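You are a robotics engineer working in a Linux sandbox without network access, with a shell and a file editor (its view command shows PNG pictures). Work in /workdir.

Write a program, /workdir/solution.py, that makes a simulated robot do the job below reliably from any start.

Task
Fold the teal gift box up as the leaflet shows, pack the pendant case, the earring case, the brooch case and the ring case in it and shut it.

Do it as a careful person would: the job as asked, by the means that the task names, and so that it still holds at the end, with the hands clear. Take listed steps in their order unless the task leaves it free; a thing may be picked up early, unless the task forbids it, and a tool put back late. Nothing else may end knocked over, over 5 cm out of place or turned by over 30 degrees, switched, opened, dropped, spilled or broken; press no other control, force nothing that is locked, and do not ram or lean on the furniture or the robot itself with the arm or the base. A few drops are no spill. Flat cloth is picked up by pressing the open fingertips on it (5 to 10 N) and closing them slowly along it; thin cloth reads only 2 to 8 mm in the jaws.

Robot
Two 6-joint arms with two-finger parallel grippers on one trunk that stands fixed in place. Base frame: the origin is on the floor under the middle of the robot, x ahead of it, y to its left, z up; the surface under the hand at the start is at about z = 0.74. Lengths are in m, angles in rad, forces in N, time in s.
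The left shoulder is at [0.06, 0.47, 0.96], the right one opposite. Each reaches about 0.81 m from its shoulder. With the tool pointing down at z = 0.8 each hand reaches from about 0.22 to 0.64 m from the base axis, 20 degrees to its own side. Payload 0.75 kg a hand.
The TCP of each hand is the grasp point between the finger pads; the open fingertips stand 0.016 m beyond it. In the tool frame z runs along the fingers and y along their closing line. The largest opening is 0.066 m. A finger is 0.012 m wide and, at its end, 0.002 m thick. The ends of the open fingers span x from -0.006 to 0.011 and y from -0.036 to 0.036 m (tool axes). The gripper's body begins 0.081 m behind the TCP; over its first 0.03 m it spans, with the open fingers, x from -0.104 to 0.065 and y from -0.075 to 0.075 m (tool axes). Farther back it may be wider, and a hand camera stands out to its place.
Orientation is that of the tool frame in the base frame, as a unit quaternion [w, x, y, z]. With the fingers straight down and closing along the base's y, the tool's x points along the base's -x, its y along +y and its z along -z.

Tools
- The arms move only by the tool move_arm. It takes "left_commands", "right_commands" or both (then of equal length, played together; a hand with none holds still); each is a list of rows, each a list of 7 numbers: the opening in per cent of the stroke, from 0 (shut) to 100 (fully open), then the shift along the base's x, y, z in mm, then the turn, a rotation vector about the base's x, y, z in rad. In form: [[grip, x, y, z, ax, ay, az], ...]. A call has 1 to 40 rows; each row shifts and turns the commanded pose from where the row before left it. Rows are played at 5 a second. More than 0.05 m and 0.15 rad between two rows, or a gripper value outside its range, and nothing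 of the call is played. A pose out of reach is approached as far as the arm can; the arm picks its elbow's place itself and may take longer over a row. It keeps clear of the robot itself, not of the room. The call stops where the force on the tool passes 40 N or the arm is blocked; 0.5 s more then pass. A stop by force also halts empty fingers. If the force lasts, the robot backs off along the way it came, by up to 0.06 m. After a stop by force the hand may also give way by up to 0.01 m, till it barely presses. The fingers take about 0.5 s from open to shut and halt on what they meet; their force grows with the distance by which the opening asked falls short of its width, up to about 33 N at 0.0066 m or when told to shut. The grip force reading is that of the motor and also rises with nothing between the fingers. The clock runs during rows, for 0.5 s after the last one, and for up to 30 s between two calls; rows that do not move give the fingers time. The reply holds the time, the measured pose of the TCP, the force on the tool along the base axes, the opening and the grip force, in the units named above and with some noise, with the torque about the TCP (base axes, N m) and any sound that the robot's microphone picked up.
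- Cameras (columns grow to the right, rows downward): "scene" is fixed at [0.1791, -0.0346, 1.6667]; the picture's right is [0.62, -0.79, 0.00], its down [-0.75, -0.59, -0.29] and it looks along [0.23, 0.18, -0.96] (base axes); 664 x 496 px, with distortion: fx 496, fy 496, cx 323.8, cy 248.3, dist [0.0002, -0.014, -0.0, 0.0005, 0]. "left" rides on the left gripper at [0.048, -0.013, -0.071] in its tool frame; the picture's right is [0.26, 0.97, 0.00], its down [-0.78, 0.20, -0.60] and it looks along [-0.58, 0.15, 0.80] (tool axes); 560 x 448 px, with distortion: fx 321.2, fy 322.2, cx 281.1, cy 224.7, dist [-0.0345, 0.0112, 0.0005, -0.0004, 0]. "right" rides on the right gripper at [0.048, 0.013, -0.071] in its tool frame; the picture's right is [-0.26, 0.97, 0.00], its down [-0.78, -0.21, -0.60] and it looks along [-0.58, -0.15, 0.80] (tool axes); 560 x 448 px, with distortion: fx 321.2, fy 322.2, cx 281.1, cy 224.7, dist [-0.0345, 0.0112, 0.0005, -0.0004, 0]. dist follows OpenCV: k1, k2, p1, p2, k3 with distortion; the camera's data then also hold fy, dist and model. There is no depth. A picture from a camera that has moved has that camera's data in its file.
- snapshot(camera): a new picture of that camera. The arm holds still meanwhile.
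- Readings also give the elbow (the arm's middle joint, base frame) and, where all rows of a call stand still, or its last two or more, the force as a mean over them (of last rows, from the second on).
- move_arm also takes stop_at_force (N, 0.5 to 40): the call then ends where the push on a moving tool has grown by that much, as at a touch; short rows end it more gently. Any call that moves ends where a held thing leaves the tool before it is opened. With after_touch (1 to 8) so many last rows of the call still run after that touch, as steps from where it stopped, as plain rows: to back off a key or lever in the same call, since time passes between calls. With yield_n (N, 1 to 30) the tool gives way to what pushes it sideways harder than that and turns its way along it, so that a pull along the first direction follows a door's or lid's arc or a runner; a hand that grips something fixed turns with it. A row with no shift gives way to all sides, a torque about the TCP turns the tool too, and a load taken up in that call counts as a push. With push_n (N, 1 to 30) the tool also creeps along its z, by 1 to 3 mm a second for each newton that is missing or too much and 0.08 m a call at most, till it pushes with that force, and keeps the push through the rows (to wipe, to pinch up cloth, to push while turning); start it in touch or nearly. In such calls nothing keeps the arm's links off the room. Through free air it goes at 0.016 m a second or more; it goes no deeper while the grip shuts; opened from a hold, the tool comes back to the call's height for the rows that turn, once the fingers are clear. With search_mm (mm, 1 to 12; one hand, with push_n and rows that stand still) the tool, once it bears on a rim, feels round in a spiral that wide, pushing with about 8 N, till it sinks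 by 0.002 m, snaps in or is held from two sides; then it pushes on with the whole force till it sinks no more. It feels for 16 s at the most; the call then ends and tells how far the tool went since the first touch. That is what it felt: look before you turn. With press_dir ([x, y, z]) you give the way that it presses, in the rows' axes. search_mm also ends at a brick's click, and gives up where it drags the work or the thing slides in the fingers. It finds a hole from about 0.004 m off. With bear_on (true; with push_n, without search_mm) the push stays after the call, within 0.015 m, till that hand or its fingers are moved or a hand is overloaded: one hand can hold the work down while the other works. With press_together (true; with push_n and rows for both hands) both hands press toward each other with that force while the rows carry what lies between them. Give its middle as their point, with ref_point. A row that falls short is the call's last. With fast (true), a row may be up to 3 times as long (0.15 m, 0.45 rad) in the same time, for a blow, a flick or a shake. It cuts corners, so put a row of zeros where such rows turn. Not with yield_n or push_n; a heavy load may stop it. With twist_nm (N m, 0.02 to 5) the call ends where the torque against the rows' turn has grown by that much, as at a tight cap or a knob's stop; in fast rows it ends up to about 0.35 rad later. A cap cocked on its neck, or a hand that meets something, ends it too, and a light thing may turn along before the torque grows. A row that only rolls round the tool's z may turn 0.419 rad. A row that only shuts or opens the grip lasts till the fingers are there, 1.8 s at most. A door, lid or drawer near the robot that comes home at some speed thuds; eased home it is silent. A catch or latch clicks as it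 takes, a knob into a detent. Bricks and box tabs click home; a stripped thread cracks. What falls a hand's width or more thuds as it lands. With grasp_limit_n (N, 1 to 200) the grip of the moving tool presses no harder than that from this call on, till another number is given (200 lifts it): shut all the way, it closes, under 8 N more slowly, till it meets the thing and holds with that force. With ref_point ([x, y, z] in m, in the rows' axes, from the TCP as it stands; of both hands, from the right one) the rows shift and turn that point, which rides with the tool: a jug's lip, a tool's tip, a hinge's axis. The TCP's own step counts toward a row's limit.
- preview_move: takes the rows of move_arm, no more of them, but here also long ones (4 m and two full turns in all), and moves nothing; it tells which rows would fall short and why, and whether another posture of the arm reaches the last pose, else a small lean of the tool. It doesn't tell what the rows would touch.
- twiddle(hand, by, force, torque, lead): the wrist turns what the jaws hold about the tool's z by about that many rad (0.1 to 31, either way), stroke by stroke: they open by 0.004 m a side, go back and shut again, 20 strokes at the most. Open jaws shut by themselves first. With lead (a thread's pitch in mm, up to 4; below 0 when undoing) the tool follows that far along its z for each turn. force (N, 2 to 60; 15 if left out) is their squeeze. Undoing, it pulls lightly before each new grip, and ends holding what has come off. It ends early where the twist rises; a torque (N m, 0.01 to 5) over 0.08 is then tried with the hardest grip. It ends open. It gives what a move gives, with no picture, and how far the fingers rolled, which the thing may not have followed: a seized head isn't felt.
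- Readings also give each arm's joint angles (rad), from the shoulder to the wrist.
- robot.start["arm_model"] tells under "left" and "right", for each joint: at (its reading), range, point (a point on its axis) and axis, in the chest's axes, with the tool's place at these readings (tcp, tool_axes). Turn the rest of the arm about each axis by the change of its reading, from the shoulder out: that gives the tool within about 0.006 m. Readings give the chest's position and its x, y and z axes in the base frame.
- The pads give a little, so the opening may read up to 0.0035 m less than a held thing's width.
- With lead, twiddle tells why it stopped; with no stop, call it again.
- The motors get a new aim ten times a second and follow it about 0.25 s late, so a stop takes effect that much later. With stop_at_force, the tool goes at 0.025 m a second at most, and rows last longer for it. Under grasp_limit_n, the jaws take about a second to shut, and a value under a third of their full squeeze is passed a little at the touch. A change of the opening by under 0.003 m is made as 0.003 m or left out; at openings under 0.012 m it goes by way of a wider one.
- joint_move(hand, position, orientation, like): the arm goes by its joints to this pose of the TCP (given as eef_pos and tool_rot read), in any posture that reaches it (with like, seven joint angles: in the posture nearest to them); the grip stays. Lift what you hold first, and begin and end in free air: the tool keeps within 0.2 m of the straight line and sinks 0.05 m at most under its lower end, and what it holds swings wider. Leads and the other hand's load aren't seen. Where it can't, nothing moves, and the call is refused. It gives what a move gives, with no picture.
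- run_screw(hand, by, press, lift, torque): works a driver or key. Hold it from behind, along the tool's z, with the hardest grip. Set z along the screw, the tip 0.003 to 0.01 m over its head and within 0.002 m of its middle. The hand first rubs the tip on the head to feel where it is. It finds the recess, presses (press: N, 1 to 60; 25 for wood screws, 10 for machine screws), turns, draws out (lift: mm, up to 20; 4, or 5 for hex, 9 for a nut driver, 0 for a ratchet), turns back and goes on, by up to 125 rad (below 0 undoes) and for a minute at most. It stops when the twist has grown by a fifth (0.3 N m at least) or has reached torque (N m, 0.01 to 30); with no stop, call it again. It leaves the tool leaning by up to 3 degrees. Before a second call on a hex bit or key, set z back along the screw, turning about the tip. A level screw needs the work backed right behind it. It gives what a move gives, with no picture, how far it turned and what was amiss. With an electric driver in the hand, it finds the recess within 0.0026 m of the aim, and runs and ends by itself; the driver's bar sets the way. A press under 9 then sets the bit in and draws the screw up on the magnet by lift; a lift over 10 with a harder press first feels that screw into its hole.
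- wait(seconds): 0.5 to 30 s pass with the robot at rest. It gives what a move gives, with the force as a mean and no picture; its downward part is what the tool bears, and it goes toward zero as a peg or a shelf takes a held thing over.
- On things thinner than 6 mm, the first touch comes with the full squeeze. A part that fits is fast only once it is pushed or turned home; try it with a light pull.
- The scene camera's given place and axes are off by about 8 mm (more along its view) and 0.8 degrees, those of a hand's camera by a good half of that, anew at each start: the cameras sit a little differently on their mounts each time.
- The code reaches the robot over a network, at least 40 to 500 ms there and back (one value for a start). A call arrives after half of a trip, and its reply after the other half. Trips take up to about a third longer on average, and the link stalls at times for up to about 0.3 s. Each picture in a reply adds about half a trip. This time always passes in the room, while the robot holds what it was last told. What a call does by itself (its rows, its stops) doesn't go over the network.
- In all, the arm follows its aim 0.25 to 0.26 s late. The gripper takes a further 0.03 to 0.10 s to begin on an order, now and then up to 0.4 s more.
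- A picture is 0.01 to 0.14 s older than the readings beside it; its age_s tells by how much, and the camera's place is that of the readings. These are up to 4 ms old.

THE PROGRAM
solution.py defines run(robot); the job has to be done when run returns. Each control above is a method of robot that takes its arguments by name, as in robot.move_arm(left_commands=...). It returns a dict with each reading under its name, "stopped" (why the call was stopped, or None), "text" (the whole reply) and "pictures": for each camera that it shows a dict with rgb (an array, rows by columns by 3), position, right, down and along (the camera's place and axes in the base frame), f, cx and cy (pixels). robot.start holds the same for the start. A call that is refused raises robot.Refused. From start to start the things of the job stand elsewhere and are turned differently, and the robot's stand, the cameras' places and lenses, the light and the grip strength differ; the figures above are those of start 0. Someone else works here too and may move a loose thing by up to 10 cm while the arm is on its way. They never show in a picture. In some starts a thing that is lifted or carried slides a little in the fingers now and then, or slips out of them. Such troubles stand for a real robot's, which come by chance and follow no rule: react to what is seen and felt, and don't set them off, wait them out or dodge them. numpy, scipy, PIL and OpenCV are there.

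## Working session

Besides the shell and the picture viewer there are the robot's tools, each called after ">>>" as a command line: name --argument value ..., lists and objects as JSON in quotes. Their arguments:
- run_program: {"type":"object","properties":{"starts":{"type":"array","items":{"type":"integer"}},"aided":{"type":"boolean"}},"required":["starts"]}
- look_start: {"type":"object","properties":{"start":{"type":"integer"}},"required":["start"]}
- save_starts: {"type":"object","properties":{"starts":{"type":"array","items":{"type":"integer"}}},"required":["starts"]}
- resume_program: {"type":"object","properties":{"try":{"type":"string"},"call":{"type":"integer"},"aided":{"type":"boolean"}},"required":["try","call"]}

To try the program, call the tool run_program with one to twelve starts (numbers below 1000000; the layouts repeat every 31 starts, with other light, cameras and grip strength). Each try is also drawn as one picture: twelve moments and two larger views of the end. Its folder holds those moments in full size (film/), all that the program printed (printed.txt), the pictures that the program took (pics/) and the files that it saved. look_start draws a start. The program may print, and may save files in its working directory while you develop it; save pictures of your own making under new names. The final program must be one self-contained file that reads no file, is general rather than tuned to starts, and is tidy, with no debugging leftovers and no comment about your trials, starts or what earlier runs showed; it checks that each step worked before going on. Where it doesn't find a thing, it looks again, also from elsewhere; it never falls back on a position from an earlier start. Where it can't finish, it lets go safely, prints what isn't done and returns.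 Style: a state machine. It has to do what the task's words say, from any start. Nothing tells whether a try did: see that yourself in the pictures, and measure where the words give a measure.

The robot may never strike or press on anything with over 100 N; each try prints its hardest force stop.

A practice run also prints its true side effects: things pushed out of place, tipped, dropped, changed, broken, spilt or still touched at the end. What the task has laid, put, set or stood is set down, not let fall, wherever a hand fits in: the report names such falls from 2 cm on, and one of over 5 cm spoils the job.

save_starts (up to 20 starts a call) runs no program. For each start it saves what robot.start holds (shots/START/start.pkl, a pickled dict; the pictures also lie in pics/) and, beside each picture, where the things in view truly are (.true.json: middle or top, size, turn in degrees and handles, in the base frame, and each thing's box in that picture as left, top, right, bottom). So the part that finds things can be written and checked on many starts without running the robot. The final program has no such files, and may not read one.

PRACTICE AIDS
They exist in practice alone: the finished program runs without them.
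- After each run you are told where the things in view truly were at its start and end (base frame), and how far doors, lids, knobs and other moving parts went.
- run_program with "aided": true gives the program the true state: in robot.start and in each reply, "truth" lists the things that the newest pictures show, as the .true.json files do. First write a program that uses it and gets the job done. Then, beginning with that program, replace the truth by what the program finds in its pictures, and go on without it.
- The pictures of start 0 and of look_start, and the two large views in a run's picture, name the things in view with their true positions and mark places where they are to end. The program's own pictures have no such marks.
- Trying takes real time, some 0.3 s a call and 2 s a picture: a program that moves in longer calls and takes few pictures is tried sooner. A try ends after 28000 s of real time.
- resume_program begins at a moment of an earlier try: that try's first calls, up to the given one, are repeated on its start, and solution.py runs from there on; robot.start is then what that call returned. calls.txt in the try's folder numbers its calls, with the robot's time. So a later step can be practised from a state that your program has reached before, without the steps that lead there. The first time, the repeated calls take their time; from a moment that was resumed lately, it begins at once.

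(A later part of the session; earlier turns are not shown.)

```bash
cd /workdir && awk '($1+0>=60 && $1+0<=440) || $1=="END"' runs/059_start14/log.txt | cut -c1-220 | grep -v " case " | head -190
```

```text
 60  look l ok 79/93 0.99 B 374 110 y-56.4   | T 377 114 741 y-56 t0 Rs 1 
 61   f [0] l [96  1  1] miss [-1.   1.5 -0.7] F [-2  0 20] w 62.7 | T 378 113 741 y-56 t0 Rs 1
 62   grip 12 l [95  1  1] miss [-1.   1.4 -0.7] F [-5  0 20] w 62.4 | T 378 113 741 y-56 t0 Rs 1
 63   f [50] l [89  2 17] miss [-0.9  1.8 -0.3] F [ 4  1 18] w 53.8 | T 378 113 741 y-56 t0 Rs 54
 64   grip 200 l [90  2 17] miss [0.4 1.9 0.2] F [ 9  1 18] w 55.2 | T 378 113 741 y-56 t0 Rs 23
 65   f [50] l [95  1 47] miss [ 0.4  0.8 -3. ] F [ 0  0 -3] w 64.4 | T 377 115 741 y-56 t0 Rs 23
 67  look l ok 157/163 0.99 B 374 112 y-56.2 Rs 17 ['Rs 12(5)'] | T 377 115 741 y-56 t0 Rs 23 OFF [('Rs', 17, '23')]
 67 == choose t=186
 67 PLAN 1s fold the right side up right 0.28 [2.601, 0.03, 0.559, 0.262, -1.0] [([-46, 40, 19], [0.0, 0.0, 0.0])]  
 69  look l ok 113/120 0.99 B 376 113 y-56.1   | T 377 115 741 y-56 t0 Rs 23 
 72   f [17] l [-54  39   3] miss [-4.  -0.7  0.2] F [-1  0 17] w 0.0 | T 377 115 741 y-56 t0 Rs 23
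 74  look r ok 82/88 0.99 B 375 116 y-56.9   | T 377 115 741 y-56 t0 Rs 23 
 75   f [21] r [113 -31  20] miss [ 0.1 -0.8  1.2] F [ 2 -7  2] w 30.0 | T 377 115 741 y-56 t0 Rs 23
 79   h [149] r [ 56 -28  29] miss [6.9 2.5 1.5] F [  9 -14  10] w 30.2 | T 375 115 741 y-57 t0 Rs 137
 81   h [74] r [ 84 -29  38] miss [0.3 1.2 0.1] F [-3  8 -3] w 30.0 | T 375 116 741 y-57 t0 Rs 81
 86  look r ok 179/195 0.98 B 370 114 y-57.5 Rs 81 ['Rs 81(11)'] | T 375 116 741 y-57 t0 Rs 81 
 86 == choose t=226
 86 PLAN 1s fold the right front ear in right 0.25 [2.653, -0.262, -1.0] [([0, 89, 19], [0.0, 0.0, 1.571])]  
 89  look l ok 74/83 0.99 B 373 115 y-57.4   | T 375 116 741 y-57 t0 RF -1? 
 92   f [0] l [-3 85  3] miss [-3.2 -0.4  0.3] F [-2 -1 20] w 0.0 | T 375 116 741 y-57 t0 RF -1?
 94  look r ok 60/70 0.98 B 372 114 y-57.2   | T 375 116 741 y-57 t0 RF -1 
 95   f [0] r [ 90 -93  27] miss [-0.8  2.4  2.5] F [ 1 -2  2] w 26.0 | T 375 116 741 y-57 t0 RF -1
 96   grip 12.0 r [ 89 -91  26] miss [-1.2  4.3  1.7] F [ 3 -6  1] w 2.2 | T 375 116 742 y-57 t0 RF 0
 97   f [152] r [ 46 -50  24] miss [-25.  -15.1   0.2] F [-8 -6 -3] w 16.0 | T 383 132 742 y-62 t0 RF 95
100   f [88] r [ 60 -42  26] miss [-0.1 -0.1  0.1] F [-2  5  1] w 3.9 | T 383 133 741 y-63 t0 RF 125
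100 TROUBLE the right hand was stopped: stopped in row 5 (right hand): the held thing left the tool; the commanded pose is now the measured one
102   grip 200 l [ -5 100   4] miss [ 0.  -0.   0.1] F [3 1 1] w 0.0 | T 383 133 742 y-63 t0 RF 125
105   grip 200 r [ 59 -42  26] miss [-0.   0.   0.1] F [0 3 0] w 14.6 | T 412 127 742 y-75 t0 RF 91
108  look s ok 283/375 0.95 B 406 121 y-74.2   | T 415 127 742 y-74 t0 RF 71? 
110  look l ok 101/119 0.98 B 411 122 y-74.4 RF 69 ['RF 69(13)'] | T 415 127 742 y-74 t0 RF 70 
110 == choose t=282
110 PLAN 1s fold the right front ear in right 0.27 [2.653, -0.262, -1.0] [([-44, 85, 19], [0.0, 0.0, 3.142])]  
112  look l FAIL 40/69 0.99 B 411 122 y-74.4   | T 415 127 742 y-74 t0 RF 70? 
113  look s ok 248/327 0.96 B 411 122 y-74.2   | T 415 127 742 y-74 t0 RF 70? 
116   f [69] l [-45  84   4] miss [-4.9 -0.9  0.5] F [-5 -3 18] w 0.0 | T 415 126 741 y-74 t0 RF 70?
118  look r ok 84/135 0.96 B 415 121 y-75.8   | T 415 126 741 y-74 t0 RF 70 
119   f [69] r [ 61 -74  31] miss [0.1 0.9 1.3] F [ 5 -5  2] w 25.5 | T 415 126 741 y-74 t0 RF 70
120   grip 12.0 r [ 60 -74  30] miss [-1.2  1.   0.5] F [ 7 -8  2] w 2.2 | T 415 126 741 y-74 t0 RF 72
121   f [152] r [ 68 -37  25] miss [-2.6 -1.6  0.6] F [ 5 -5  0] w 3.1 | T 415 126 742 y-74 t0 RF 148
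123   f [90] r [ 55 -63  27] miss [-2.   0.3 -0.9] F [-7  8 -4] w 2.2 | T 415 126 741 y-74 t0 RF 92
124   grip 200 r [ 55 -63  27] miss [-1.7  0.2 -0.4] F [-6  5 -3] w 26.3 | T 415 126 741 y-74 t0 RF 87
129  look r ok 181/203 0.98 B 412 123 y-74.5 RF 86 ['RF 87(9)'] | T 415 127 742 y-74 t0 RF 87 
129 == choose t=331
129 PLAN 1s fold the left back ear in left 0.31 [2.653, -0.262, -1.0] [([42, -89, 18], [0.349, 5.236, 0.0])]  
131  look r ok 91/122 0.99 B 412 125 y-74.0   | T 415 127 742 y-74 t0 LB -7? 
134   f [-7] r [ 35 -79   5] miss [-2.3  1.8  0.8] F [ 1 -1 16] w 0.0 | T 415 127 742 y-74 t0 LB -7?
136  look l ok 45/48 0.99 B 414 125 y-74.0   | T 415 127 742 y-74 t0 LB -7 
137   f [-7] l [-96  94  24] miss [-2.7 -0.7 -0.2] F [-5 -3  1] w 26.0 | T 415 127 742 y-74 t0 LB -7
138   grip 12.0 l [-93  95  24] miss [-0.  -0.2 -0.2] F [-1 -1  2] w 2.2 | T 415 127 742 y-74 t0 LB -7
139   f [152] l [-71  33  25] miss [ 0.5 -2.4  1.1] F [-2 -6  0] w 2.8 | T 415 127 742 y-74 t0 LB 149
141   f [86] l [-55  63  24] miss [-0.4 -2.7  0.5] F [ 6  3 -1] w 2.2 | T 414 127 742 y-74 t0 LB 87
142   grip 200 l [-56  62  24] miss [-1.6 -3.4 -0.4] F [ 4  3 -2] w 26.3 | T 414 127 741 y-74 t0 LB 86
147  look l ok 171/186 0.98 B 412 123 y-73.4 LB 87 ['LB 87(12)'] | T 413 127 742 y-74 t0 LB 86 
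147 == choose t=382
147 PLAN 2s fold the right back ear in left 0.28 [2.653, 0.0, -1.0] [([-1, -89, 19], [0.349, 4.712, 1.571])] 5 [337.1 123.1 -23.4]
149  look s ok 316/377 0.98 B 412 123 y-73.5   | T 413 127 742 y-74 t0 RB -1? 
149 PLAN 2s fold the right back ear in left 0.28 [2.653, 0.0, -1.0] [([-1, -89, 19], [0.349, 4.712, 1.571])] 5 [337.  123.3 -23.5]
151  look l ok 65/70 0.99 B 412 124 y-73.5   | T 413 127 742 y-74 t0 RB -1? 
152   f [0] l [-89  30  20] miss [-2.6 -0.2 -2. ] F [1 1 2] w 30.0 | T 413 127 742 y-74 t0 RB -1?
153   grip 15 l [-90  28  17] miss [-3.6 -2.4 -4.9] F [-3 -2  1] w 2.2 | T 412 130 741 y-74 t0 RB -1?
155   grip 200 l [-103 -120   21] miss [-3.8 -1.1 -1.9] F [ 5  2 -2] w 30.2 | T 338 128 742 y-24 t0 RB -1?
158  look l ok 156/207 0.98 B 335 126 y-24.3   | T 338 128 742 y-24 t0 RB -1? 
158 == choose t=405
158 PLAN 1s fold the right back ear in left 0.37 [2.653, 0.0, -1.0] [([-1, -89, 19], [0.349, 4.712, 1.571])]  
161  look r ok 75/94 0.98 B 335 126 y-24.5   | T 338 128 742 y-24 t0 RB -1? 
164   f [-1] r [ -6 -83   4] miss [-0.8  0.1  0.1] F [ 0 -7 14] w 0.0 | T 339 130 742 y-24 t0 RB -1?
166  look l ok 77/84 0.99 B 337 126 y-24.4   | T 339 130 742 y-24 t0 RB -1 
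167   f [-1] l [89 98 22] miss [-1.9  3.2 -1.7] F [2 0 1] w 26.0 | T 339 130 742 y-24 t0 RB -1
168   grip 12.0 l [89 98 21] miss [-1.9  3.2 -3.1] F [3 0 3] w 2.5 | T 339 130 742 y-24 t0 RB 1
169   f [152] l [69 35 22] miss [-2.  -0.3 -2.7] F [-4  0  0] w 2.5 | T 339 131 742 y-24 t0 RB 150
171   f [88] l [52 66 21] miss [-2.5  2.  -3.1] F [ 6 -3 -2] w 2.2 | T 339 131 741 y-24 t0 RB 88
172   grip 200 l [51 68 21] miss [-2.7  3.5 -3.4] F [ 5 -3 -2] w 26.3 | T 339 131 741 y-24 t0 RB 87
177  look l ok 98/115 0.99 B 335 127 y-24.3 RB 87 ['RB 90(16)'] | T 338 130 742 y-24 t0 RB 87 
177 == choose t=456
177 PLAN 1s fold the left front ear in right 0.27 [2.653, -0.262, 1.0] [([0, 89, 19], [0.0, 0.0, 1.571])] 4 [380.4  82.2  15.7]
179  look s ok 237/272 0.99 B 336 127 y-24.3   | T 338 130 742 y-24 t0 LF -7? 
179 PLAN 1s fold the left front ear in right 0.27 [2.653, -0.262, 1.0] [([0, 89, 19], [0.0, 0.0, 1.571])] 4 [380.6  82.1  15.7]
181  look l ok 82/87 0.99 B 336 125 y-24.2   | T 338 130 742 y-24 t0 LF -7? 
182   f [-7] l [85 33 19] miss [-1.5  3.  -2.5] F [2 0 2] w 30.0 | T 338 130 742 y-24 t0 LF -7?
183   grip 15 l [84 33 17] miss [-2.5  3.3 -4.4] F [0 1 8] w 2.2 | T 335 130 741 y-24 t0 LF -7?
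185   grip 200 l [105  61  22] miss [-0.5  3.6 -0.8] F [-7  2  1] w 30.2 | T 383 86 742 y15 t0 LF -7?
188  look l ok 94/116 0.99 B 380 83 y15.6   | T 383 86 742 y15 t0 LF -7? 
188 == choose t=476
188 PLAN 0s fold the left front ear in right 0.34 [2.653, -0.262, 1.0] [([0, 89, 19], [0.0, 0.0, 1.571])]  
190  look l ok 81/100 0.98 B 380 84 y15.6   | T 383 86 742 y15 t0 LF -7? 
193   f [-7] l [ 1 88  3] miss [0.9 3.5 0.2] F [ 0  2 21] w 0.0 | T 383 86 741 y15 t0 LF -7?
195  look r ok 50/60 0.98 B 380 85 y15.4   | T 383 86 741 y15 t0 LF -7 
196   f [-7] r [-92 -93  26] miss [1.1 1.9 1.8] F [-3 -4  2] w 26.0 | T 383 86 741 y15 t0 LF -7
197   grip 12.0 r [-92 -91  25] miss [1.6 3.7 1.1] F [-3 -2  3] w 2.2 | T 383 86 741 y15 t0 LF -5
199   f [152] r [-54 -57  25] miss [ 0.8 -0.7 -0. ] F [-1  0 -3] w 2.5 | T 393 86 742 y22 t0 LF 132
199 TROUBLE the right hand was stopped: stopped in row 36 (right hand): the arm was blocked; the commanded pose is now the measured one
201   grip 200 l [ 2 91  3] miss [-0.3  0.9  0.2] F [ 2 -3  0] w 0.0 | T 393 87 742 y22 t0 LF 132
204   grip 200 r [-53 -56  25] miss [0.9 0.2 0.2] F [3 2 0] w 14.3 | T 387 96 742 y21 t0 LF 101
207  look s FAIL 187/352 0.93 B 380 85 y15.4   | T 370 28 745 y26 t2 LF 101? 
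209  look l FAIL 46/193 0.97 B 380 85 y15.4 LF -7 ['LF 111(1)', 'LF 0(0)', 'LF 0(0)'] | T 370 28 745 y26 t2 LF 75 OFF [('Ls', 83, '75'), ('LF', -7, '75')]
212  look r FAIL 162/314 0.95 B 380 85 y15.4 LF -7 ['LF 84(0)', 'LF 72(8)', 'LF 72(8)'] | T 370 28 745 y26 t2 LF 75 OFF [('Ls', 83, '75'), ('LF', -7, '75')]
214  look l FAIL 115/223 0.98 B 380 85 y15.4 LF -7 ['LF 0(7)', 'LF 66(3)', 'LF 75(5)'] | T 370 28 745 y26 t2 LF 75 OFF [('Ls', 83, '75'), ('LF', -7, '75')]
217  look r FAIL 148/248 0.97 B 380 85 y15.4 LF -7 ['LF 90(4)', 'LF 78(8)', 'LF 78(8)'] | T 370 28 745 y26 t2 LF 75 OFF [('Ls', 83, '75'), ('LF', -7, '75')]
219  look s FAIL 202/340 0.93 B 380 85 y15.4 LF -7 ['LF 15(0)', 'LF 84(3)', 'LF 84(3)'] | T 370 28 745 y26 t2 LF 75? 
219 TROUBLE the left front ear of the box is not to be seen
222  look s FAIL 184/352 0.93 B 380 85 y15.4   | T 370 28 745 y26 t2 LF 75? 
224  look l FAIL 47/200 0.96 B 380 85 y15.4 LF -7 ['LF 108(1)', 'LF 0(1)', 'LF 0(1)'] | T 370 28 745 y26 t2 LF 75 OFF [('Ls', 83, '75'), ('LF', -7, '75')]
227  look r FAIL 166/319 0.96 B 380 85 y15.4 LF -7 ['LF 84(1)', 'LF 78(9)', 'LF 78(9)'] | T 370 28 745 y26 t2 LF 75 OFF [('Ls', 83, '75'), ('LF', -7, '75')]
229  look l FAIL 117/222 0.98 B 380 85 y15.4 LF -7 ['LF 0(7)', 'LF 57(2)', 'LF 75(5)'] | T 370 28 745 y26 t2 LF 75 OFF [('Ls', 83, '75'), ('LF', -7, '75')]
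232  look r FAIL 132/240 0.98 B 380 85 y15.4 LF -7 ['LF 87(3)', 'LF 102(3)', 'LF 102(3)'] | T 370 28 745 y26 t2 LF 75 OFF [('Ls', 83, '75'), ('LF', -7, '75')]
234  look s FAIL 198/338 0.93 B 380 85 y15.4 LF -7 ['LF 15(0)', 'LF 84(3)', 'LF 84(3)'] | T 370 28 745 y26 t2 LF 75? 
234 TROUBLE the left front ear of the box is not to be seen
237  look s FAIL 182/353 0.92 B 380 85 y15.4   | T 370 28 745 y26 t2 LF 75? 
239  look l FAIL 56/212 0.96 B 380 85 y15.4 LF -7 ['LF 108(1)', 'LF 0(0)', 'LF 0(0)'] | T 370 28 745 y26 t2 LF 75 OFF [('Ls', 83, '75'), ('LF', -7, '75')]
242  look r FAIL 168/321 0.96 B 380 85 y15.4 LF -7 ['LF 87(1)', 'LF 81(8)', 'LF 81(8)'] | T 370 28 745 y26 t2 LF 75 OFF [('Ls', 83, '75'), ('LF', -7, '75')]
244  look l FAIL 114/220 0.98 B 380 85 y15.4 LF -7 ['LF 0(7)', 'LF 57(1)', 'LF 75(4)'] | T 370 28 745 y26 t2 LF 75 OFF [('Ls', 83, '75'), ('LF', -7, '75')]
247  look r FAIL 147/249 0.97 B 380 85 y15.4 LF -7 ['LF 87(4)', 'LF 78(5)', 'LF 78(5)'] | T 370 28 745 y26 t2 LF 75 OFF [('Ls', 83, '75'), ('LF', -7, '75')]
249  look s FAIL 201/339 0.92 B 380 85 y15.4 LF -7 ['LF 87(0)', 'LF 84(3)', 'LF 84(3)'] | T 370 28 745 y26 t2 LF 75? 
249 TROUBLE the left front ear of the box is not to be seen
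252  look s FAIL 185/353 0.93 B 380 85 y15.4   | T 370 28 745 y26 t2 LF 75? 
254  look l FAIL 51/209 0.95 B 380 85 y15.4 LF -7 ['LF 105(1)', 'LF 0(0)', 'LF 0(0)'] | T 370 28 745 y26 t2 LF 75 OFF [('Ls', 83, '75'), ('LF', -7, '75')]
257  look r FAIL 163/323 0.94 B 380 85 y15.4 LF -7 ['LF 87(1)', 'LF 75(9)', 'LF 75(9)'] | T 370 28 745 y26 t2 LF 75 OFF [('Ls', 83, '75'), ('LF', -7, '75')]
259  look l FAIL 116/223 0.98 B 380 85 y15.4 LF -7 ['LF 0(7)', 'LF 66(3)', 'LF 72(4)'] | T 370 28 745 y26 t2 LF 75 OFF [('Ls', 83, '75'), ('LF', -7, '75')]
262  look r FAIL 132/236 0.98 B 380 85 y15.4 LF -7 ['LF 90(3)', 'LF 102(3)', 'LF 102(3)'] | T 370 28 745 y26 t2 LF 75 OFF [('Ls', 83, '75'), ('LF', -7, '75')]
264  look s FAIL 202/338 0.93 B 380 85 y15.4 LF -7 ['LF 15(0)', 'LF 84(3)', 'LF 84(3)'] | T 370 28 745 y26 t2 LF 75? 
264 TROUBLE the left front ear of the box is not to be seen
267  look s FAIL 185/352 0.93 B 380 85 y15.4   | T 370 28 745 y26 t2 LF 75? 
269  look l FAIL 46/193 0.96 B 380 85 y15.4 LF -7 ['LF 105(0)', 'LF 0(0)', 'LF 0(0)'] | T 370 28 745 y26 t2 LF 75 OFF [('Ls', 83, '75'), ('LF', -7, '75')]
272  look r FAIL 158/318 0.96 B 380 85 y15.4 LF -7 ['LF 81(1)', 'LF 75(9)', 'LF 75(9)'] | T 370 28 745 y26 t2 LF 75 OFF [('Ls', 83, '75'), ('LF', -7, '75')]
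274  look l FAIL 114/221 0.98 B 380 85 y15.4 LF -7 ['LF 0(7)', 'LF 66(3)', 'LF 75(4)'] | T 370 28 745 y26 t2 LF 75 OFF [('Ls', 83, '75'), ('LF', -7, '75')]
277  look r FAIL 136/240 0.97 B 380 85 y15.4 LF -7 ['LF 90(4)', 'LF 102(5)', 'LF 102(5)'] | T 370 28 745 y26 t2 LF 75 OFF [('Ls', 83, '75'), ('LF', -7, '75')]
279  look s FAIL 200/340 0.93 B 380 85 y15.4 LF -7 ['LF 15(0)', 'LF 84(3)', 'LF 84(3)'] | T 370 28 745 y26 t2 LF 75? 
279 TROUBLE the left front ear of the box is not to be seen
282  look s FAIL 187/352 0.93 B 380 85 y15.4   | T 370 28 745 y26 t2 LF 75? 
284  look l FAIL 61/186 0.93 B 380 85 y15.4 LF -7 ['LF 108(1)', 'LF 0(0)', 'LF 0(0)'] | T 370 28 745 y26 t2 LF 75 OFF [('Ls', 83, '75'), ('LF', -7, '75')]
287  look r FAIL 164/320 0.96 B 380 85 y15.4 LF -7 ['LF 81(0)', 'LF 78(8)', 'LF 78(8)'] | T 370 28 745 y26 t2 LF 75 OFF [('Ls', 83, '75'), ('LF', -7, '75')]
289  look l FAIL 111/221 0.97 B 380 85 y15.4 LF -7 ['LF 0(7)', 'LF 57(2)', 'LF 72(0)'] | T 370 28 745 y26 t2 LF 75 OFF [('Ls', 83, '75'), ('LF', -7, '75')]
292  look r ok 147/245 0.97 B 364 25 y24.8 LF 76 ['LF 90(4)', 'LF 81(5)'] | T 370 28 745 y26 t2 LF 75 OFF [('Ls', 83, '75')]
292 == choose t=760
292 PLAN 1s lift the inner right 0.25 [0.0, 0.0, -1.0] [] 5 [288.8 -20.  -15.2]
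294  look s FAIL 189/347 0.94 B 364 25 y24.8   | T 370 28 745 y26 t2 fr 1? top 0? in 0? Ls 75? Rs 81? LF 75? 
294 PLAN 1s lift the inner right 0.25 [0.0, 0.0, -1.0] [] 5 [288.8 -20.  -15.2]
296  look l ok 67/91 0.99 B 368 23 y26.0   | T 370 28 745 y26 t2 fr 1 top 0 in 0 Ls 75? Rs 81 LF 75 
297   f [0, 0, 0] l [86  5 21] miss [-0.1  5.3 -3.2] F [-2  3  1] w 29.7 | T 370 28 745 y26 t2 fr 1 top 0 in 0 Ls 75? Rs 81 LF 75
298   grip 15 l [87  4 20] miss [ 0.7  4.4 -4.2] F [ 0 -1  2] w 2.2 | T 370 27 745 y26 t2 fr 1 top 0 in 0 Ls 75? Rs 90 LF 75
300   grip 200 l [-23 -59  24] miss [ 2.2  1.7 -0.9] F [-3  8  2] w 30.2 | T 291 -18 742 y-15 t0 fr 1 top 0 in 0 Ls 75? Rs 81 LF 75
303  look l ok 87/119 0.99 B 288 -20 y-15.2   | T 291 -18 742 y-15 t0 fr 1 top 0 in 0 Ls 75 Rs 81 LF 75 OFF [('Ls', 83, '75')]
303 == choose t=788
303 PLAN 0s lift the inner right 0.21 [0.0, -0.262, 1.0] []  
306  look r FAIL 11/27 0.99 B 288 -20 y-15.2   | T 291 -18 742 y-15 t0 fr 1 top 0 in 0 Ls 75 Rs 81 LF 75 OFF [('Ls', 83, '75')]
307  look s ok 81/94 0.98 B 289 -21 y-15.0   | T 291 -18 742 y-15 t0 fr 1 top 0 in 0 Ls 75 Rs 81 LF 75 OFF [('Ls', 83, '75')]
308   f [0, 0, 0] r [   1 -125    3] miss [ 1.2 -1.8  0.2] F [-1 -8 17] w 59.9 | T 290 -21 741 y-15 t0 fr -0 top 0 in 0 Ls 75 Rs 81 LF 75
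310   grip 12 r [   1 -125    3] miss [ 1.3 -1.5  0.2] F [-2 -6 22] w 58.5 | T 290 -22 742 y-15 t0 fr -0 top 0 in 0 Ls 75 Rs 81 LF 75
311   f [0, 0, 50] r [   1 -119   19] miss [ 0.9 -2.5  1. ] F [ -2 -10  21] w 52.9 | T 290 -22 742 y-15 t0 fr -0 top 32 in 14 Ls 75 Rs 81 LF 75
312   grip 200 r [   1 -120   19] miss [ 0.9 -3.5  1.1] F [ -2 -11  22] w 54.0 | T 290 -22 742 y-15 t0 fr -0 top 10 in -1 Ls 75 Rs 81 LF 75
313   f [0, 0, 50] r [   1 -124   50] miss [ 0.9 -2.2 -1. ] F [ 1  2 -3] w 66.1 | T 291 -19 742 y-15 t0 fr -0 top 10 in -1 Ls 75 Rs 81 LF 75
315  look r ok 99/142 0.98 B 289 -23 y-15.0 in 15 ['in 15(9)'] | T 291 -19 742 y-15 t0 fr -0 top 10 in -1 Ls 75? Rs 81 LF 75 OFF [('top', 0, '10'), ('in', 15, '-1')]
315 == choose t=823
315 PLAN 1s fold the front up right 0.32 [1.396, -0.03, 0.559, -0.262, -1.0] [([-21, 40, 19], [0.0, 0.0, 0.0])]  
318  look l ok 64/74 0.99 B 287 -21 y-15.3   | T 291 -19 742 y-15 t0 fr -0 top 10? in -1? Ls 75 Rs 81 LF 75 OFF [('Ls', 83, '75')]
321   f [0, 0, 15] l [-27  43   2] miss [-2.5  3.2 -0.9] F [-2  2 16] w 0.0 | T 291 -19 741 y-15 t0 fr -0 top 10? in -1? Ls 75 Rs 81 LF 75
323  look r ok 53/62 0.99 B 290 -21 y-15.4   | T 291 -20 741 y-15 t0 fr -0 top 10 in -1 Ls 75? Rs 81 LF 75? OFF [('top', -1, '10'), ('in', 16, '-1')]
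324   f [0, -1, 16] r [  31 -146   18] miss [ 1.4 -1.8 -0.1] F [-2 -4  4] w 30.0 | T 291 -20 741 y-15 t0 fr -0 top 10 in -1 Ls 75? Rs 81 LF 75?
328   h [80, 6, 23] r [ 29 -55  85] miss [-1.2 -0.8  0.2] F [-2 -7  1] w 30.2 | T 291 -19 741 y-15 t0 fr 78 top 22 in 6 Ls 75? Rs 81 LF 75?
330   h [30, 6, 23] r [  28 -111   57] miss [-2.2 -0.9  1.4] F [0 1 2] w 30.0 | T 291 -19 741 y-15 t0 fr 44 top 13 in 2 Ls 75? Rs 81 LF 75?
335  look r ok 209/259 0.98 B 288 -20 y-14.8 fr 45 in 16 ['fr 45(54) in 15(22)'] | T 290 -19 741 y-15 t0 fr 43 top 13 in 1 Ls 75 Rs 81 LF 75 OFF [('Ls', 83, '75'), ('top', 0, '13'), ('in', 16, '1')]
335 == choose t=867
335 PLAN 1s crease the inner wall right 0.24 [0.0, -0.262, -1.0] [([2, 94, 18], [0.349, 1.047, 0.0])]  
337  look l ok 63/67 1.00 B 288 -20 y-14.7   | T 290 -19 741 y-15 t0 fr 43? top 13 in 1 Ls 75 Rs 81 LF 75? OFF [('Ls', 83, '75'), ('top', 0, '13'), ('in', 16, '1')]
340   f [45, 0, 16] l [-6 88  5] miss [-3.2  2.3  0. ] F [ 1  1 17] w 0.0 | T 291 -20 741 y-15 t0 fr 43? top 13? in 1 Ls 75 Rs 81 LF 75?
342  look r ok 72/95 0.98 B 288 -22 y-14.9   | T 291 -20 741 y-15 t0 fr 43 top 13 in 1 Ls 75? Rs 81? LF 75 OFF [('top', -1, '13'), ('in', 15, '1')]
343   f [45, -1, 15] r [  -2 -105   46] miss [-2.1 -0.   0.5] F [-2 -4  2] w 26.0 | T 291 -20 741 y-15 t0 fr 43 top 13 in 1 Ls 75? Rs 81? LF 75
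344   grip 200.0 r [  -2 -104   46] miss [-2.1  1.4  0.4] F [ -3 -10   9] w 1.7 | T 291 -20 741 y-15 t0 fr 44 top 13 in 2 Ls 75? Rs 81? LF 75
345   f [30, 8, 88] r [ -2 -98  39] miss [-1.8  2.6  2.8] F [-3 -6  4] w 2.0 | T 291 -20 741 y-15 t0 fr 31 top 33 in 60 Ls 75? Rs 81? LF 75
347   f [38, 4, 51] r [  -2 -103   41] miss [-1.7 -0.4 -1.7] F [ 2  6 -2] w 1.7 | T 291 -20 741 y-15 t0 fr 33 top 19 in 40 Ls 75? Rs 81? LF 75
348   grip 200 r [   0 -103   41] miss [ 0.2 -0.3 -1.9] F [ 2  5 -2] w 25.8 | T 291 -20 741 y-15 t0 fr 34 top 16 in 34 Ls 75? Rs 81? LF 75
353  look r ok 151/162 0.98 B 287 -21 y-14.5 in 50 fr 36 ['in 66(1) fr 0(4)'] | T 291 -20 742 y-15 t0 fr 34 top 16 in 34 Ls 75 Rs 81 LF 75 OFF [('Ls', 83, '75'), ('top', 0, '16'), ('in', 50, '34')]
356  look l ok 120/160 0.95 B 286 -22 y-14.5 in 51 fr 33 ['in 51(22) fr 33(18)'] | T 291 -20 742 y-15 t0 fr 34 top 16 in 34 Ls 75 Rs 81? LF 75 OFF [('Ls', 83, '75'), ('top', 3, '16'), ('in', 51, '34')]
356 == choose t=914
356 PLAN 2s fold the inner wall down right 0.17 [-0.015, 0.559, 0.0, -1.0] [([-20, 55, 17], [0.698, 1.047, 1.571]), ([-77, -61, 65], [0.698, 2.618, 3.142])] 6 [376.3  23.4   5.5]
358  look s ok 189/219 0.97 B 287 -22 y-14.6   | T 291 -20 742 y-15 t0 fr 34 top 16 in 34 Ls 75? Rs 81? LF 75? OFF [('top', 3, '16'), ('in', 51, '34')]
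358 PLAN 2s fold the inner wall down right 0.17 [-0.015, 0.559, 0.0, -1.0] [([-20, 55, 17], [0.698, 1.047, 1.571]), ([-77, -61, 65], [0.698, 2.618, 3.142])] 6 [376.6  23.3   5.4]
360  look l ok 49/53 0.99 B 287 -22 y-14.7   | T 291 -20 742 y-15 t0 fr 34 top 16 in 34 Ls 75? Rs 81 LF 75? OFF [('top', 3, '16'), ('in', 51, '34')]
361   f [34, 3, 51] l [84 34 23] miss [-2.3  4.  -1. ] F [0 0 2] w 30.0 | T 291 -20 742 y-15 t0 fr 34 top 16 in 34 Ls 75? Rs 81 LF 75?
362   grip 15 l [83 34 22] miss [-2.9  3.6 -1.7] F [1 0 6] w 2.2 | T 286 -18 741 y-15 t0 fr 34 top 16 in 34 Ls 75? Rs 89 LF 75?
364   grip 200 l [146 126  24] miss [ 0.5  1.8 -0.7] F [-5  2  0] w 30.2 | T 378 25 742 y5 t0 fr 34 top 16 in 34 Ls 75? Rs 81 LF 75?
367  look l ok 122/155 0.99 B 374 22 y5.5   | T 378 25 741 y5 t0 fr 34 top 16 in 34 Ls 78 Rs 81 LF 75 OFF [('top', 3, '16'), ('in', 51, '34')]
367 == choose t=940
367 PLAN 1s fold the inner wall down right 0.28 [-0.015, 0.559, 0.0, -1.0] [([-20, 55, 17], [0.698, 1.047, 1.571]), ([-77, -61, 65], [0.698, 2.618, 3.142])]  
369  look l ok 45/61 0.99 B 374 22 y4.8   | T 378 25 741 y5 t0 fr 34 top 16? in 34? Ls 78 Rs 81 LF 75 
372   f [33, 3, 51] l [-19  46   3] miss [ 2.8  1.7 -0.8] F [ 0  2 16] w 0.0 | T 378 25 741 y5 t0 fr 34 top 16? in 34? Ls 78 Rs 81 LF 75
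374  look r FAIL 34/78 0.94 B 374 22 y4.8   | T 378 25 741 y5 t0 fr 34 top 16 in 34 Ls 78 Rs 81 LF 75? OFF [('top', 3, '16'), ('in', 51, '34')]
375  look s ok 187/303 0.93 B 373 22 y5.1   | T 378 25 741 y5 t0 fr 34 top 16 in 34 Ls 78 Rs 81 LF 75? OFF [('top', 2, '16'), ('in', 51, '34')]
376   h [34, 2, 51] r [  14 -130   43] miss [-1.2 -0.   0.8] F [-4 -4  2] w 47.9 | T 378 25 741 y5 t0 fr 34 top 16 in 34 Ls 78 Rs 81? LF 75
377   h [60, 8, 58] r [ 14 -93  53] miss [-1.3  0.5 -1.6] F [-5 -5  1] w 47.6 | T 378 25 741 y5 t0 fr 65 top 19 in 38 Ls 76 Rs 81? LF 82
```

```bash
cd /workdir && awk '($1+0>=377 && $1+0<=430) || $1=="END"' runs/059_start14/log.txt | cut -c1-200 | grep -v " case " | head -50; ls runs | tail -62 | tr '\n' ' '
```

```text
377   h [60, 8, 58] r [ 14 -93  53] miss [-1.3  0.5 -1.6] F [-5 -5  1] w 47.6 | T 378 25 741 y5 t0 fr 65 top 19 in 38 Ls 76 Rs 81? LF 82
378   h [87, 13, 65] r [ 14 -61  43] miss [-1.5 -4.1 -2.2] F [-3 -6  5] w 47.9 | T 378 25 741 y5 t0 fr 91 top 24 in 48 Ls 76 Rs 81 LF 95
379   h [87, 20, 75] r [ 13 -56  36] miss [-1.6 -3.5 -1. ] F [-7 -9 10] w 42.3 | T 378 25 741 y5 t0 fr 92 top 26 in 64 Ls 76 Rs 81 LF 96
380   h [87, 27, 84] r [ 14 -53  37] miss [-0.5 -0.6  5.6] F [ -9 -11  15] w 37.0 | T 378 25 741 y5 t0 fr 92 top 26 in 68 Ls 77 Rs 81 LF 96
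381   h [87, 34, 94] r [ 15 -52  36] miss [-0.   2.5  9.9] F [-11 -10  18] w 31.4 | T 378 25 741 y5 t0 fr 92 top 24 in 79 Ls 78 Rs 80 LF 95
382   h [87, 41, 103] r [ 15 -55  34] miss [ 0.4  2.8 10.7] F [-6 -7 17] w 26.9 | T 378 25 741 y5 t0 fr 89 top 19 in 99 Ls 79 Rs 80 LF 90
383   h [87, 48, 113] r [ 16 -56  33] miss [ 0.6  5.1 12.1] F [-8 -8 14] w 23.2 | T 379 25 741 y5 t0 fr 89 top 20 in 107 Ls 80 Rs 81 LF 89
384   h [87, 55, 122] r [ 16 -57  32] miss [ 0.5  7.1 12. ] F [-2 -1 13] w 21.0 | T 379 25 741 y5 t0 fr 89 top 23 in 111 Ls 82 Rs 82 LF 89
386   grip  r [ 16 -59  32] miss [ 0.7  5.3 12. ] F [-4 -5 13] w 16.8 | T 379 25 741 y5 t0 fr 90 top 27 in 117 Ls 84 Rs 84 LF 90
387   grip 200 r [ 14 -60  27] miss [-0.7  4.1  6.8] F [-3 -4  6] w 29.7 | T 379 25 741 y5 t0 fr 89 top 28 in 114 Ls 84 Rs 84 LF 89
392  look r ok 237/253 0.97 B 374 22 y5.1 fr 54 in 63 ['fr 63(18) in 54(15)'] | T 378 25 742 y5 t0 fr 51 top 16 in 64 Ls 83 Rs 81 LF 81 
392 == choose t=985
392 PLAN 2s fold the inner wall down right 0.27 [-0.015, 0.559, 0.0, -1.0] [([9, 57, 17], [0.698, 1.571, 4.712]), ([-77, -63, 65], [0.698, 3.142, 3.142])] 1 [389.   22.   -4.9]
394  look s ok 245/345 0.98 B 374 22 y5.1   | T 378 25 742 y5 t0 fr 51? top 16? in 64? Ls 83? Rs 81? LF 81? 
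394 PLAN 2s fold the inner wall down right 0.27 [-0.015, 0.559, 0.0, -1.0] [([9, 57, 17], [0.698, 1.571, 4.712]), ([-77, -63, 65], [0.698, 3.142, 3.142])] 1 [389.1  21.9  -4.9]
396  look l ok 61/70 0.98 B 374 22 y5.2   | T 378 25 742 y5 t0 fr 51 top 16 in 64 Ls 83 Rs 81 LF 81 
397   f [53, 16, 62] l [-88   5  22] miss [-1.8  4.9  0.8] F [ 0 -2  2] w 30.0 | T 378 25 742 y5 t0 fr 51 top 16 in 64 Ls 83 Rs 81 LF 81
398   grip 15 l [-88   6  21] miss [-1.6  5.8 -0.8] F [0 1 5] w 2.2 | T 375 24 741 y5 t0 fr 50 top 16 in 64 Ls 90 Rs 81 LF 87
400   grip 200 l [-72  19  22] miss [-1.4  5.3 -0.8] F [ 1 -3 -3] w 30.2 | T 389 24 741 y-4 t0 fr 50 top 16 in 64 Ls 83 Rs 81 LF 80
403  look l ok 103/160 0.99 B 387 21 y-4.5   | T 389 24 741 y-4 t0 fr 50? top 16? in 64 Ls 83 Rs 81 LF 80? 
403 == choose t=1008
403 PLAN 1s fold the inner wall down right 0.29 [-0.015, 0.559, 0.0, -1.0] [([9, 57, 17], [0.698, 1.571, 4.712]), ([-77, -63, 65], [0.698, 3.142, 3.142])]  
405  look l FAIL 56/104 0.98 B 387 21 y-4.5   | T 389 24 741 y-4 t0 fr 50 top 16? in 64 Ls 83 Rs 81 LF 80 
406  look s ok 169/251 0.94 B 386 21 y-4.5   | T 389 24 741 y-4 t0 fr 50 top 16? in 64 Ls 83 Rs 81 LF 80 
409   f [53, 16, 61] l [ 6 48  3] miss [ 0.9  1.2 -0.8] F [-3  1 15] w 0.0 | T 389 24 741 y-4 t0 fr 50 top 16? in 64 Ls 83 Rs 81 LF 80
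411  look r ok 96/110 0.99 B 384 20 y-4.7   | T 389 24 741 y-4 t0 fr 50 top 16 in 64 Ls 83 Rs 81 LF 80? 
412   h [52, 17, 61] r [ 13 -98  48] miss [-2.  -0.3 -1.3] F [-3 -4  2] w 47.6 | T 389 24 741 y-4 t0 fr 50 top 16 in 64 Ls 83 Rs 81 LF 80
413   h [70, 21, 67] r [ 14 -76  43] miss [-1.3 -2.2 -2.5] F [-3 -5  3] w 47.6 | T 389 24 741 y-4 t0 fr 67 top 18 in 75 Ls 83? Rs 81 LF 84
414   h [87, 24, 73] r [ 13 -57  28] miss [-1.6 -2.2 -5.4] F [-3 -4  4] w 50.7 | T 389 24 741 y-4 t0 fr 85 top 22 in 88 Ls 83? Rs 81 LF 88
415   h [87, 29, 81] r [ 13 -55  23] miss [-1.7 -2.2 -5.6] F [-4 -5  6] w 42.3 | T 389 24 741 y-4 t0 fr 87 top 24 in 99 Ls 81 Rs 81 LF 89
416   h [87, 35, 90] r [ 13 -53  23] miss [-1.6  0.3 -1.6] F [-3 -2  5] w 35.8 | T 389 24 741 y-4 t0 fr 88 top 23 in 104 Ls 82 Rs 82 LF 89
419   h [87, 40, 98] r [ 13 -54  23] miss [0.1 0.3 0.3] F [-2  0  1] w 29.1 | T 389 24 741 y-4 t0 fr 89 top 25 in 109 Ls 83 Rs 83 LF 89
419 TROUBLE the right hand was stopped: stopped in row 2 (right hand): the held thing left the tool; the commanded pose is now the measured one
421   grip 200 l [ 7 48  4] miss [-0.1  0.2  0.1] F [ 2 -2 -1] w 0.0 | T 389 24 741 y-4 t0 fr 88 top 25 in 108 Ls 83 Rs 83 LF 89
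424   grip 200 r [ 13 -53  24] miss [-0.   0.1  0.3] F [0 0 2] w 28.6 | T 389 24 742 y-5 t0 fr 89 top 25 in 109 Ls 83? Rs 83 LF 89
430  look s FAIL 101/316 0.95 B 384 20 y-4.7   | T 352 -134 759 y-1 t6 fr 50 top 16 in 65 Ls 82 Rs 81? LF 81 
END 519 {'fold the right front ear in': 2, 'fold the inner wall down': 2} ['the right hand was stopped: stopped in row 5 (right hand): the held thing left the tool; the commanded pose is now the measu
003_start0 004_start0 005_start0 006_start0 007_start1 007_start2 007_start33 008_start1 008_start33 009_start0 010_start0 011_start0 012_start0 013_start0 014_start0 015_start0 016_start14 017_start14 018_start14 019_start14 020_start14 021_start14 022_start14 023_start14 024_start14 025_start14 026_start14 027_start14 028_start14 029_start14 030_start14 031_start14 032_start14 033_start14 034_start14 035_start14 036_start14 037_start14 038_start14 039_start14 040_start14 041_start14 042_start14 043_start14 044_start14 045_start14 046_start14 047_start14 048_start14 049_start14 050_start14 051_start14 052_start14 053_start14 054_start14 055_start14 056_start14 057_start14 058_start14 059_start14 
```

```bash
cd /workdir && wc -l ex.py dev1.py; grep -n "^def " ex.py; grep -l "click" runs/*/log.txt runs/*/printed.txt 2>/dev/null
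```

```text
  145 ex.py
   65 dev1.py
  210 total
1:def bp(rig, x, y, z): return carry(rig.belief.box(), np.array([x, y, z]) * MM)
2:def bv(rig, *v): return rig.belief.box()[:3, :3] @ np.array(v, float)
3:def tot(r): return '%d/%d' % tuple(np.sum(list(r.values()), 0)) if r else 'FAIL'
4:def shot(rig, cam, tag):
6:def sync(rig):
10:def bstate(rig):
14:def look(rig, camera, *a, **k):
17:def begin(rig):
25:def both(rig, P, keys, speed, N=20, **o):
28:def seeroom(rig):
30:def arrange(rig, strokes, touched, spots=(), **k):
35:def spots_at(xs, ys): return [(0.0, np.array([x, y, 3]) * MM) for x in xs for y in ys]
36:def lift1(rig, c, us=(0, -35, 35), F=12):
47:def sweep(rig, cs, spots, end=172 * DEG, us=(0, -30, 30), touched=(), N=15):
59:def fold_ear(rig, c, spots, F=12):
72:def roll(rig, N=18):
86:def raise_back(rig):
97:def close(rig):
111:def tuck_in(rig, s, la, ta):
runs/037_start14/log.txt
```

```bash
cd /workdir && sed -n 72,86p ex.py; cut -c1-200 runs/037_start14/log.txt | tail -60; for r in 034 035 036; do echo == $r; cut -c1-170 runs/${r}_start14/log.txt | tail -32; done
```

```text
def roll(rig, N=18):
    B = rig.belief; A = B.angles()
    P = arrange(rig, choices(roll_keys, A, u=millimetres(0), lean=degrees(15, 25, 35, best=30), pitch=degrees(0, -15, 15, cost=0.008), flip=FLIPS), ROLL, spots_at((0, -25, 25), (48,)))
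    s = P.side; press(rig, OTHER[s], P.hold, N)
    reach_for(rig, s, P.stroke.keys[0]); sync(rig); K = P.stroke.make(B.angles()); n = len(K)
    for part in (K[1:6], K[6:9], K[9:11], K[11:13], K[13:15], K[15:17], K[17:19], K[19:]):
        both(rig, P, part, 0.04, N); st(rig, s, 'to %s' % [round(part[-1].angles[c] / DEG) for c in ROLL], names=RN)
    rig.grip(s, 0.0); st(rig, s, 'pinch', names=RN); shot(rig, s, 'pinch')
    rig.move(s, Key(rig.aim(s), 0.0)); rig.grip(s, 0.03); st(rig, s, 'open', names=RN)
    rig.move(s, shifted(rig.aim(s), 0.08 * EZ)); B.loosen('place', [3 * MM, 3 * MM, 0.02]); sync(rig); look(rig, s)
    unpress(rig, OTHER[s])
LN = ('bk', 'lid', 'Lw', 'Rw', 'flap', 'LB', 'RB', 'fr', 'top')
TOP = lambda xs: [(0.0, np.array([x, -63, 44]) * MM) for x in xs]
DRY = lambda: os.getcwd() == '/tmp/dry'
def raise_back(rig):
238 limit 9 r tip [ -0.8 -66.8  10.4] miss [-0.1 -0.1 -0.5] F [ 1.3 10.5 -0. ] w 8.7 g 10.9 | box 402 62 742 y-27 t0 Ls 88 Rs 88 LF 82? RF 90 fr 90 top 63 in 117
[90.4, 63.0, 116.6] [1.1, 2.2, 23.6]
240 limit 7 r tip [ -0.7 -67.1  10.1] miss [-0.  -0.4 -0.9] F [ 1.4  6.8 -0.5] w 8.7 g 7.3 | box 402 62 742 y-27 t0 Ls 88 Rs 88 LF 82? RF 90 fr 90 top 66 in 114
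[90.2, 66.3, 113.6] [1.7, 3.0, 21.6]
242 limit 5 r tip [ -0.8 -67.1   9.9] miss [-0.1 -0.5 -1.1] F [ 0.2  6.8 -1.1] w 8.7 g 7.3 | box 402 62 742 y-27 t0 Ls 88 Rs 88 LF 82? RF 90 fr 90 top 68 in 112
[90.1, 68.2, 111.8] [1.1, 2.9, 23.1]
   ! 244 wait  ['heard: click, click']
244 limit 3 r tip [ -1.1 -68.3  11.2] miss [-0.4 -1.6  0.3] F [ -1.6 -10.5  -2.7] w 9.2 g 5.0 | box 402 61 744 y-27 t1 Ls 88 Rs 88 LF 82? RF 90 fr 90 top 80 in 100
[89.6, 80.2, 100.3] [1.0, 3.7, 24.3]
246 limit 1 r tip [ -1.2 -68.1  11.5] miss [-0.5 -1.4  0.6] F [-0.2 -0.7 -2.3] w 9.2 g 2.9 | box 402 62 743 y-27 t1 Ls 88 Rs 88 LF 82? RF 90 fr 90 top 80 in 100
[89.6, 80.3, 100.3] [0.8, 3.3, 24.6]
248 11.5 r tip [ -0.9 -67.2  11.6] miss [-0.2 -0.5  0.7] F [0.9 6.  0.2] w 12.3 g 0.1 | box 401 62 742 y-27 t0 Ls 88 Rs 88 LF 82? RF 90 fr 90 top 80 in 98
250 limit 7 r tip [ -0.9 -66.8  11.3] miss [-0.2 -0.2  0.4] F [0.7 1.1 0.4] w 8.7 g 19.4 | box 401 63 742 y-27 t0 Ls 88 Rs 88 LF 82? RF 90 fr 90 top 82 in 99
251 limit 12 r tip [ -0.9 -66.8  11.3] miss [-0.2 -0.2  0.4] F [-0.4  0.5 -0.8] w 8.7 g 18.7 | box 401 63 742 y-27 t0 Ls 88 Rs 88 LF 82? RF 90 fr 90 top 82 in 99
252 limit 20 r tip [ -0.9 -66.8  11.2] miss [-0.2 -0.2  0.3] F [ 0.2  0.8 -0. ] w 8.7 g 19.3 | box 401 63 742 y-27 t0 Ls 88 Rs 88 LF 82? RF 90 fr 90 top 82 in 99
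253 limit 200 r tip [ -0.9 -66.8  11.2] miss [-0.2 -0.2  0.3] F [0.  0.4 0.8] w 8.7 g 19.0 | box 401 63 742 y-27 t0 Ls 88 Rs 88 LF 82? RF 90 fr 90 top 82 in 99
== 034
plan 0.3s ('right', [0.0, 0.436, 0.0, 1.0], array([28.4, 60.1, 16.5]), 0, [])
232  look r 88/94 box 404 61 y-27.5 Ls 81~1 Rs 78~3 LF 82~3 RF 80~3 LB 85~2 RB 81~3 fr 51~1 top 53~2 | box 402 62 741 y-27 t0 Ls 82? Rs 78 LF 82? RF 80 LB 81 RB 81 fr 54 
233 to [90, 58, 6] r tip [  0.3 -57.9  47.5] miss [ 0.3 -2.3 -2.9] F [-1.6 -8.5  2.5] w 39.8 g 0.0 | box 403 62 741 y-27 t0 Ls 82 Rs 79 LF 82? RF 108 fr 92 top 62 in 4
234 to [90, 71, 8] r tip [  0.2 -54.9  40.3] miss [ 0.2 -3.  -1.3] F [ -1.6 -15.1  11.4] w 39.2 g 0.0 | box 403 62 741 y-27 t0 Ls 82 Rs 81 LF 82? RF 110 fr 92 top 60 in 2
235 to [90, 81, 10] r tip [  0.2 -52.   36.4] miss [ 0.2 -1.   1.1] F [ -0.5 -13.7  11.9] w 39.8 g 0.1 | box 403 62 741 y-27 t0 Ls 83 Rs 83 LF 82? RF 110 fr 92 top 61 in 
236 to [90, 90, 12] r tip [  0.3 -50.6  35.5] miss [0.3 0.6 6.5] F [-0.2 -9.9 19. ] w 40.3 g 1.1 | box 403 63 741 y-27 t0 Ls 83 Rs 84 LF 82? RF 110 fr 92 top 62 in 30
237 to [90, 90, 34] r tip [  0.4 -51.6  33.1] miss [ 0.4  0.8 10.5] F [ -2.3 -17.4  19.3] w 36.1 g 11.5 | box 403 63 741 y-27 t0 Ls 83 Rs 85 LF 82? RF 108 fr 92 top 53 in
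   ! 238 move_arm stopped in row 2 (right hand): the held thing left the tool; the commanded pose is now the measured one ['stopped in row 2 (right hand): the held thing 
240 to [90, 90, 57] r tip [  1.4 -59.2  12.3] miss [-0.1  0.2  0.2] F [0.6 4.7 0.9] w 25.5 g 1.3 | box 404 63 741 y-27 t0 Ls 90 Rs 90 LF 82? RF 89 fr 88 top 96 in 57
241 to [90, 90, 79] r tip [  1.6 -60.6  13. ] miss [ 1.6  0.  -1.9] F [-1.  -8.6  7.5] w 19.9 g 32.2 | box 403 63 741 y-27 t0 Ls 90 Rs 90 LF 82? RF 89 fr 88 top 96 in 62
242 to [90, 90, 90] r tip [  1.5 -61.1  13.5] miss [ 1.5  2.1 -1.2] F [-0.9 -5.3  6.2] w 19.9 g 32.6 | box 403 63 741 y-27 t0 Ls 90 Rs 90 LF 82? RF 89 fr 88 top 95 in 63
243 pinch r tip [  1.5 -61.2  13.5] miss [ 1.6  2.  -1.2] F [-0.  -6.2  5.7] w 19.9 g 31.9 | box 403 63 741 y-27 t0 Ls 90 Rs 90 LF 82? RF 89 fr 88 top 94 in 64
246 open r tip [  1.4 -62.1  12.9] miss [ 1.5  1.1 -1.7] F [0.6 4.9 2.8] w 30.5 g 0.6 | box 403 63 741 y-27 t0 Ls 89 Rs 89 LF 82? RF 89 fr 88 top 92 in 62
248  look r 90/92 box 402 60 y-27.4 Ls 82~2 Rs 78~3 LF 82~3 RF 80~3 LB 80~1 RB 81~3 fr 51~2 top 56~2 in 36~2 | box 403 62 741 y-27 t0 Ls 89? Rs 78 LF 82? RF 80 LB 81 RB 8
== checkpoint rolled call 249
== 035
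plan 0.1368071179667701 [ 40. 180. 180.] [-75.  -62.5  46.5] 0.006840355898338504
229 over l tip [-72.2 -61.3  58.1] miss [-1.   1.2  0.4] F [-0.2  1.3 -3.5] w 0.0 g 25.2 | box 402 63 742 y-27 t0 Ls 87 Rs 87 LF 82? RF 90 fr 91 top 59 in 120
230 press 0 l tip [-71.5 -63.5  51.5] miss [-0.4 -1.   1.8] F [-3.2  2.9  2.1] w 0.0 g 25.6 | box 402 63 742 y-27 t0 Ls 87 Rs 87 LF 82? RF 90 fr 91 top 59 in 120
231 press 8 l tip [-72.1 -63.8  48.6] miss [-0.9 -1.3 -0.3] F [-3.2  5.2  6.9] w 0.0 g 25.5 | box 402 63 742 y-27 t0 Ls 87 Rs 87 LF 82? RF 90 fr 91 top 59 in 120
232 press 14 l tip [-71.8 -64.   48.3] miss [-0.7 -1.5 -0. ] F [-3.6  5.2 11.6] w 0.0 g 25.4 | box 402 63 742 y-27 t0 Ls 87 Rs 87 LF 82? RF 90 fr 91 top 60 in 120
233 press 20 l tip [-71.7 -64.2  48.1] miss [-0.6 -1.7  0.4] F [-3.7  3.  17.3] w 0.0 g 26.1 | box 402 63 742 y-27 t1 Ls 87 Rs 87 LF 82? RF 90 fr 91 top 60 in 119
234 press 26 l tip [-71.4 -64.3  48.1] miss [-0.2 -1.8  1. ] F [-0.9  2.7 22.4] w 0.0 g 25.1 | box 402 62 742 y-27 t0 Ls 88 Rs 88 LF 82? RF 90 fr 91 top 61 in 119
235 press 32 l tip [-71.4 -64.2  48. ] miss [-0.2 -1.7  1.5] F [-0.   4.2 24.6] w 0.0 g 25.5 | box 402 62 742 y-27 t0 Ls 88 Rs 88 LF 82? RF 90 fr 91 top 61 in 118
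236 open l tip [-71.4 -64.1  47.6] miss [-0.3 -1.6  1.1] F [ 2.1  2.7 20.5] w 0.0 g 24.8 | box 402 62 742 y-27 t0 Ls 88 Rs 88 LF 82? RF 90 fr 90 top 66 in 94
237 up l tip [-71.8 -63.8  47.1] miss [-0.7 -1.3  0.6] F [ 1.2  2.3 20.9] w 0.0 g 25.5 | box 402 60 742 y-28 t0 Ls 88 Rs 88 LF 82? RF 90 fr 90 top 72 in 70
238 off l tip [-82.2 -63.4  62.6] miss [ 1.8 -0.9  0.7] F [ 3.4 -2.3 -3.2] w 0.0 g 24.7 | box 406 69 741 y-31 t0 Ls 82 Rs 78 LF 82? RF 80 fr 53 top 39 in 69
239 end l tip [-82.2 -63.4  62.6] miss [ 1.8 -0.9  0.7] F [ 3.4 -2.3 -3.2] w 0.0 g 24.7 | box 406 69 741 y-31 t0 Ls 82 Rs 78 LF 82? RF 80 fr 53 top 39 in 69
== 036
plan (-0.225, 35, 85, 0.19)
227 a r tip [ -1.3 -65.8  12.7] miss [-0.2 -0.   2.2] F [-0.1 -1.3  0.4] w 8.1 g 32.6 | box 402 64 743 y-27 t0 Ls 87 Rs 87 LF 82? RF 90 fr 91 top 59 in 120
230 b r tip [ -1.  -65.3   9.8] miss [0.1 0.4 2.3] F [-1.  -4.8 23.6] w 8.4 g 14.9 | box 402 64 742 y-27 t0 Ls 87 Rs 87 LF 82? RF 90 fr 91 top 60 in 119
234 c r tip [ -0.5 -67.3  10. ] miss [ 0.5 -2.   0.2] F [-0.3 -4.2 -2.7] w 12.3 g 3.7 | box 401 61 742 y-27 t0 Ls 87 Rs 87 LF 82? RF 90 fr 90 top 53 in 120
237 d r tip [ -0.4 -66.4  11.5] miss [ 0.6 -1.1  1.7] F [1.2 1.4 0.6] w 18.5 g 2.5 | box 400 59 742 y-27 t0 Ls 87 Rs 87 LF 82? RF 90 fr 89 top 50 in 114
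240 e r tip [ -0.7 -66.3  12.3] miss [ 0.3 -1.1  2.5] F [-0.4 -3.9 -0.5] w 27.2 g 5.2 | box 399 56 745 y-27 t3 Ls 87 Rs 87 LF 82? RF 89 fr 88 top 42 in 106
243 f r tip [  0.1 -65.9  12.9] miss [ 1.  -0.6  3.2] F [ 0.8  3.5 -1.4] w 8.1 g 32.8 | box 403 63 748 y-27 t2 Ls 87 Rs 87 LF 82? RF 90 fr 91 top 57 in 122
```

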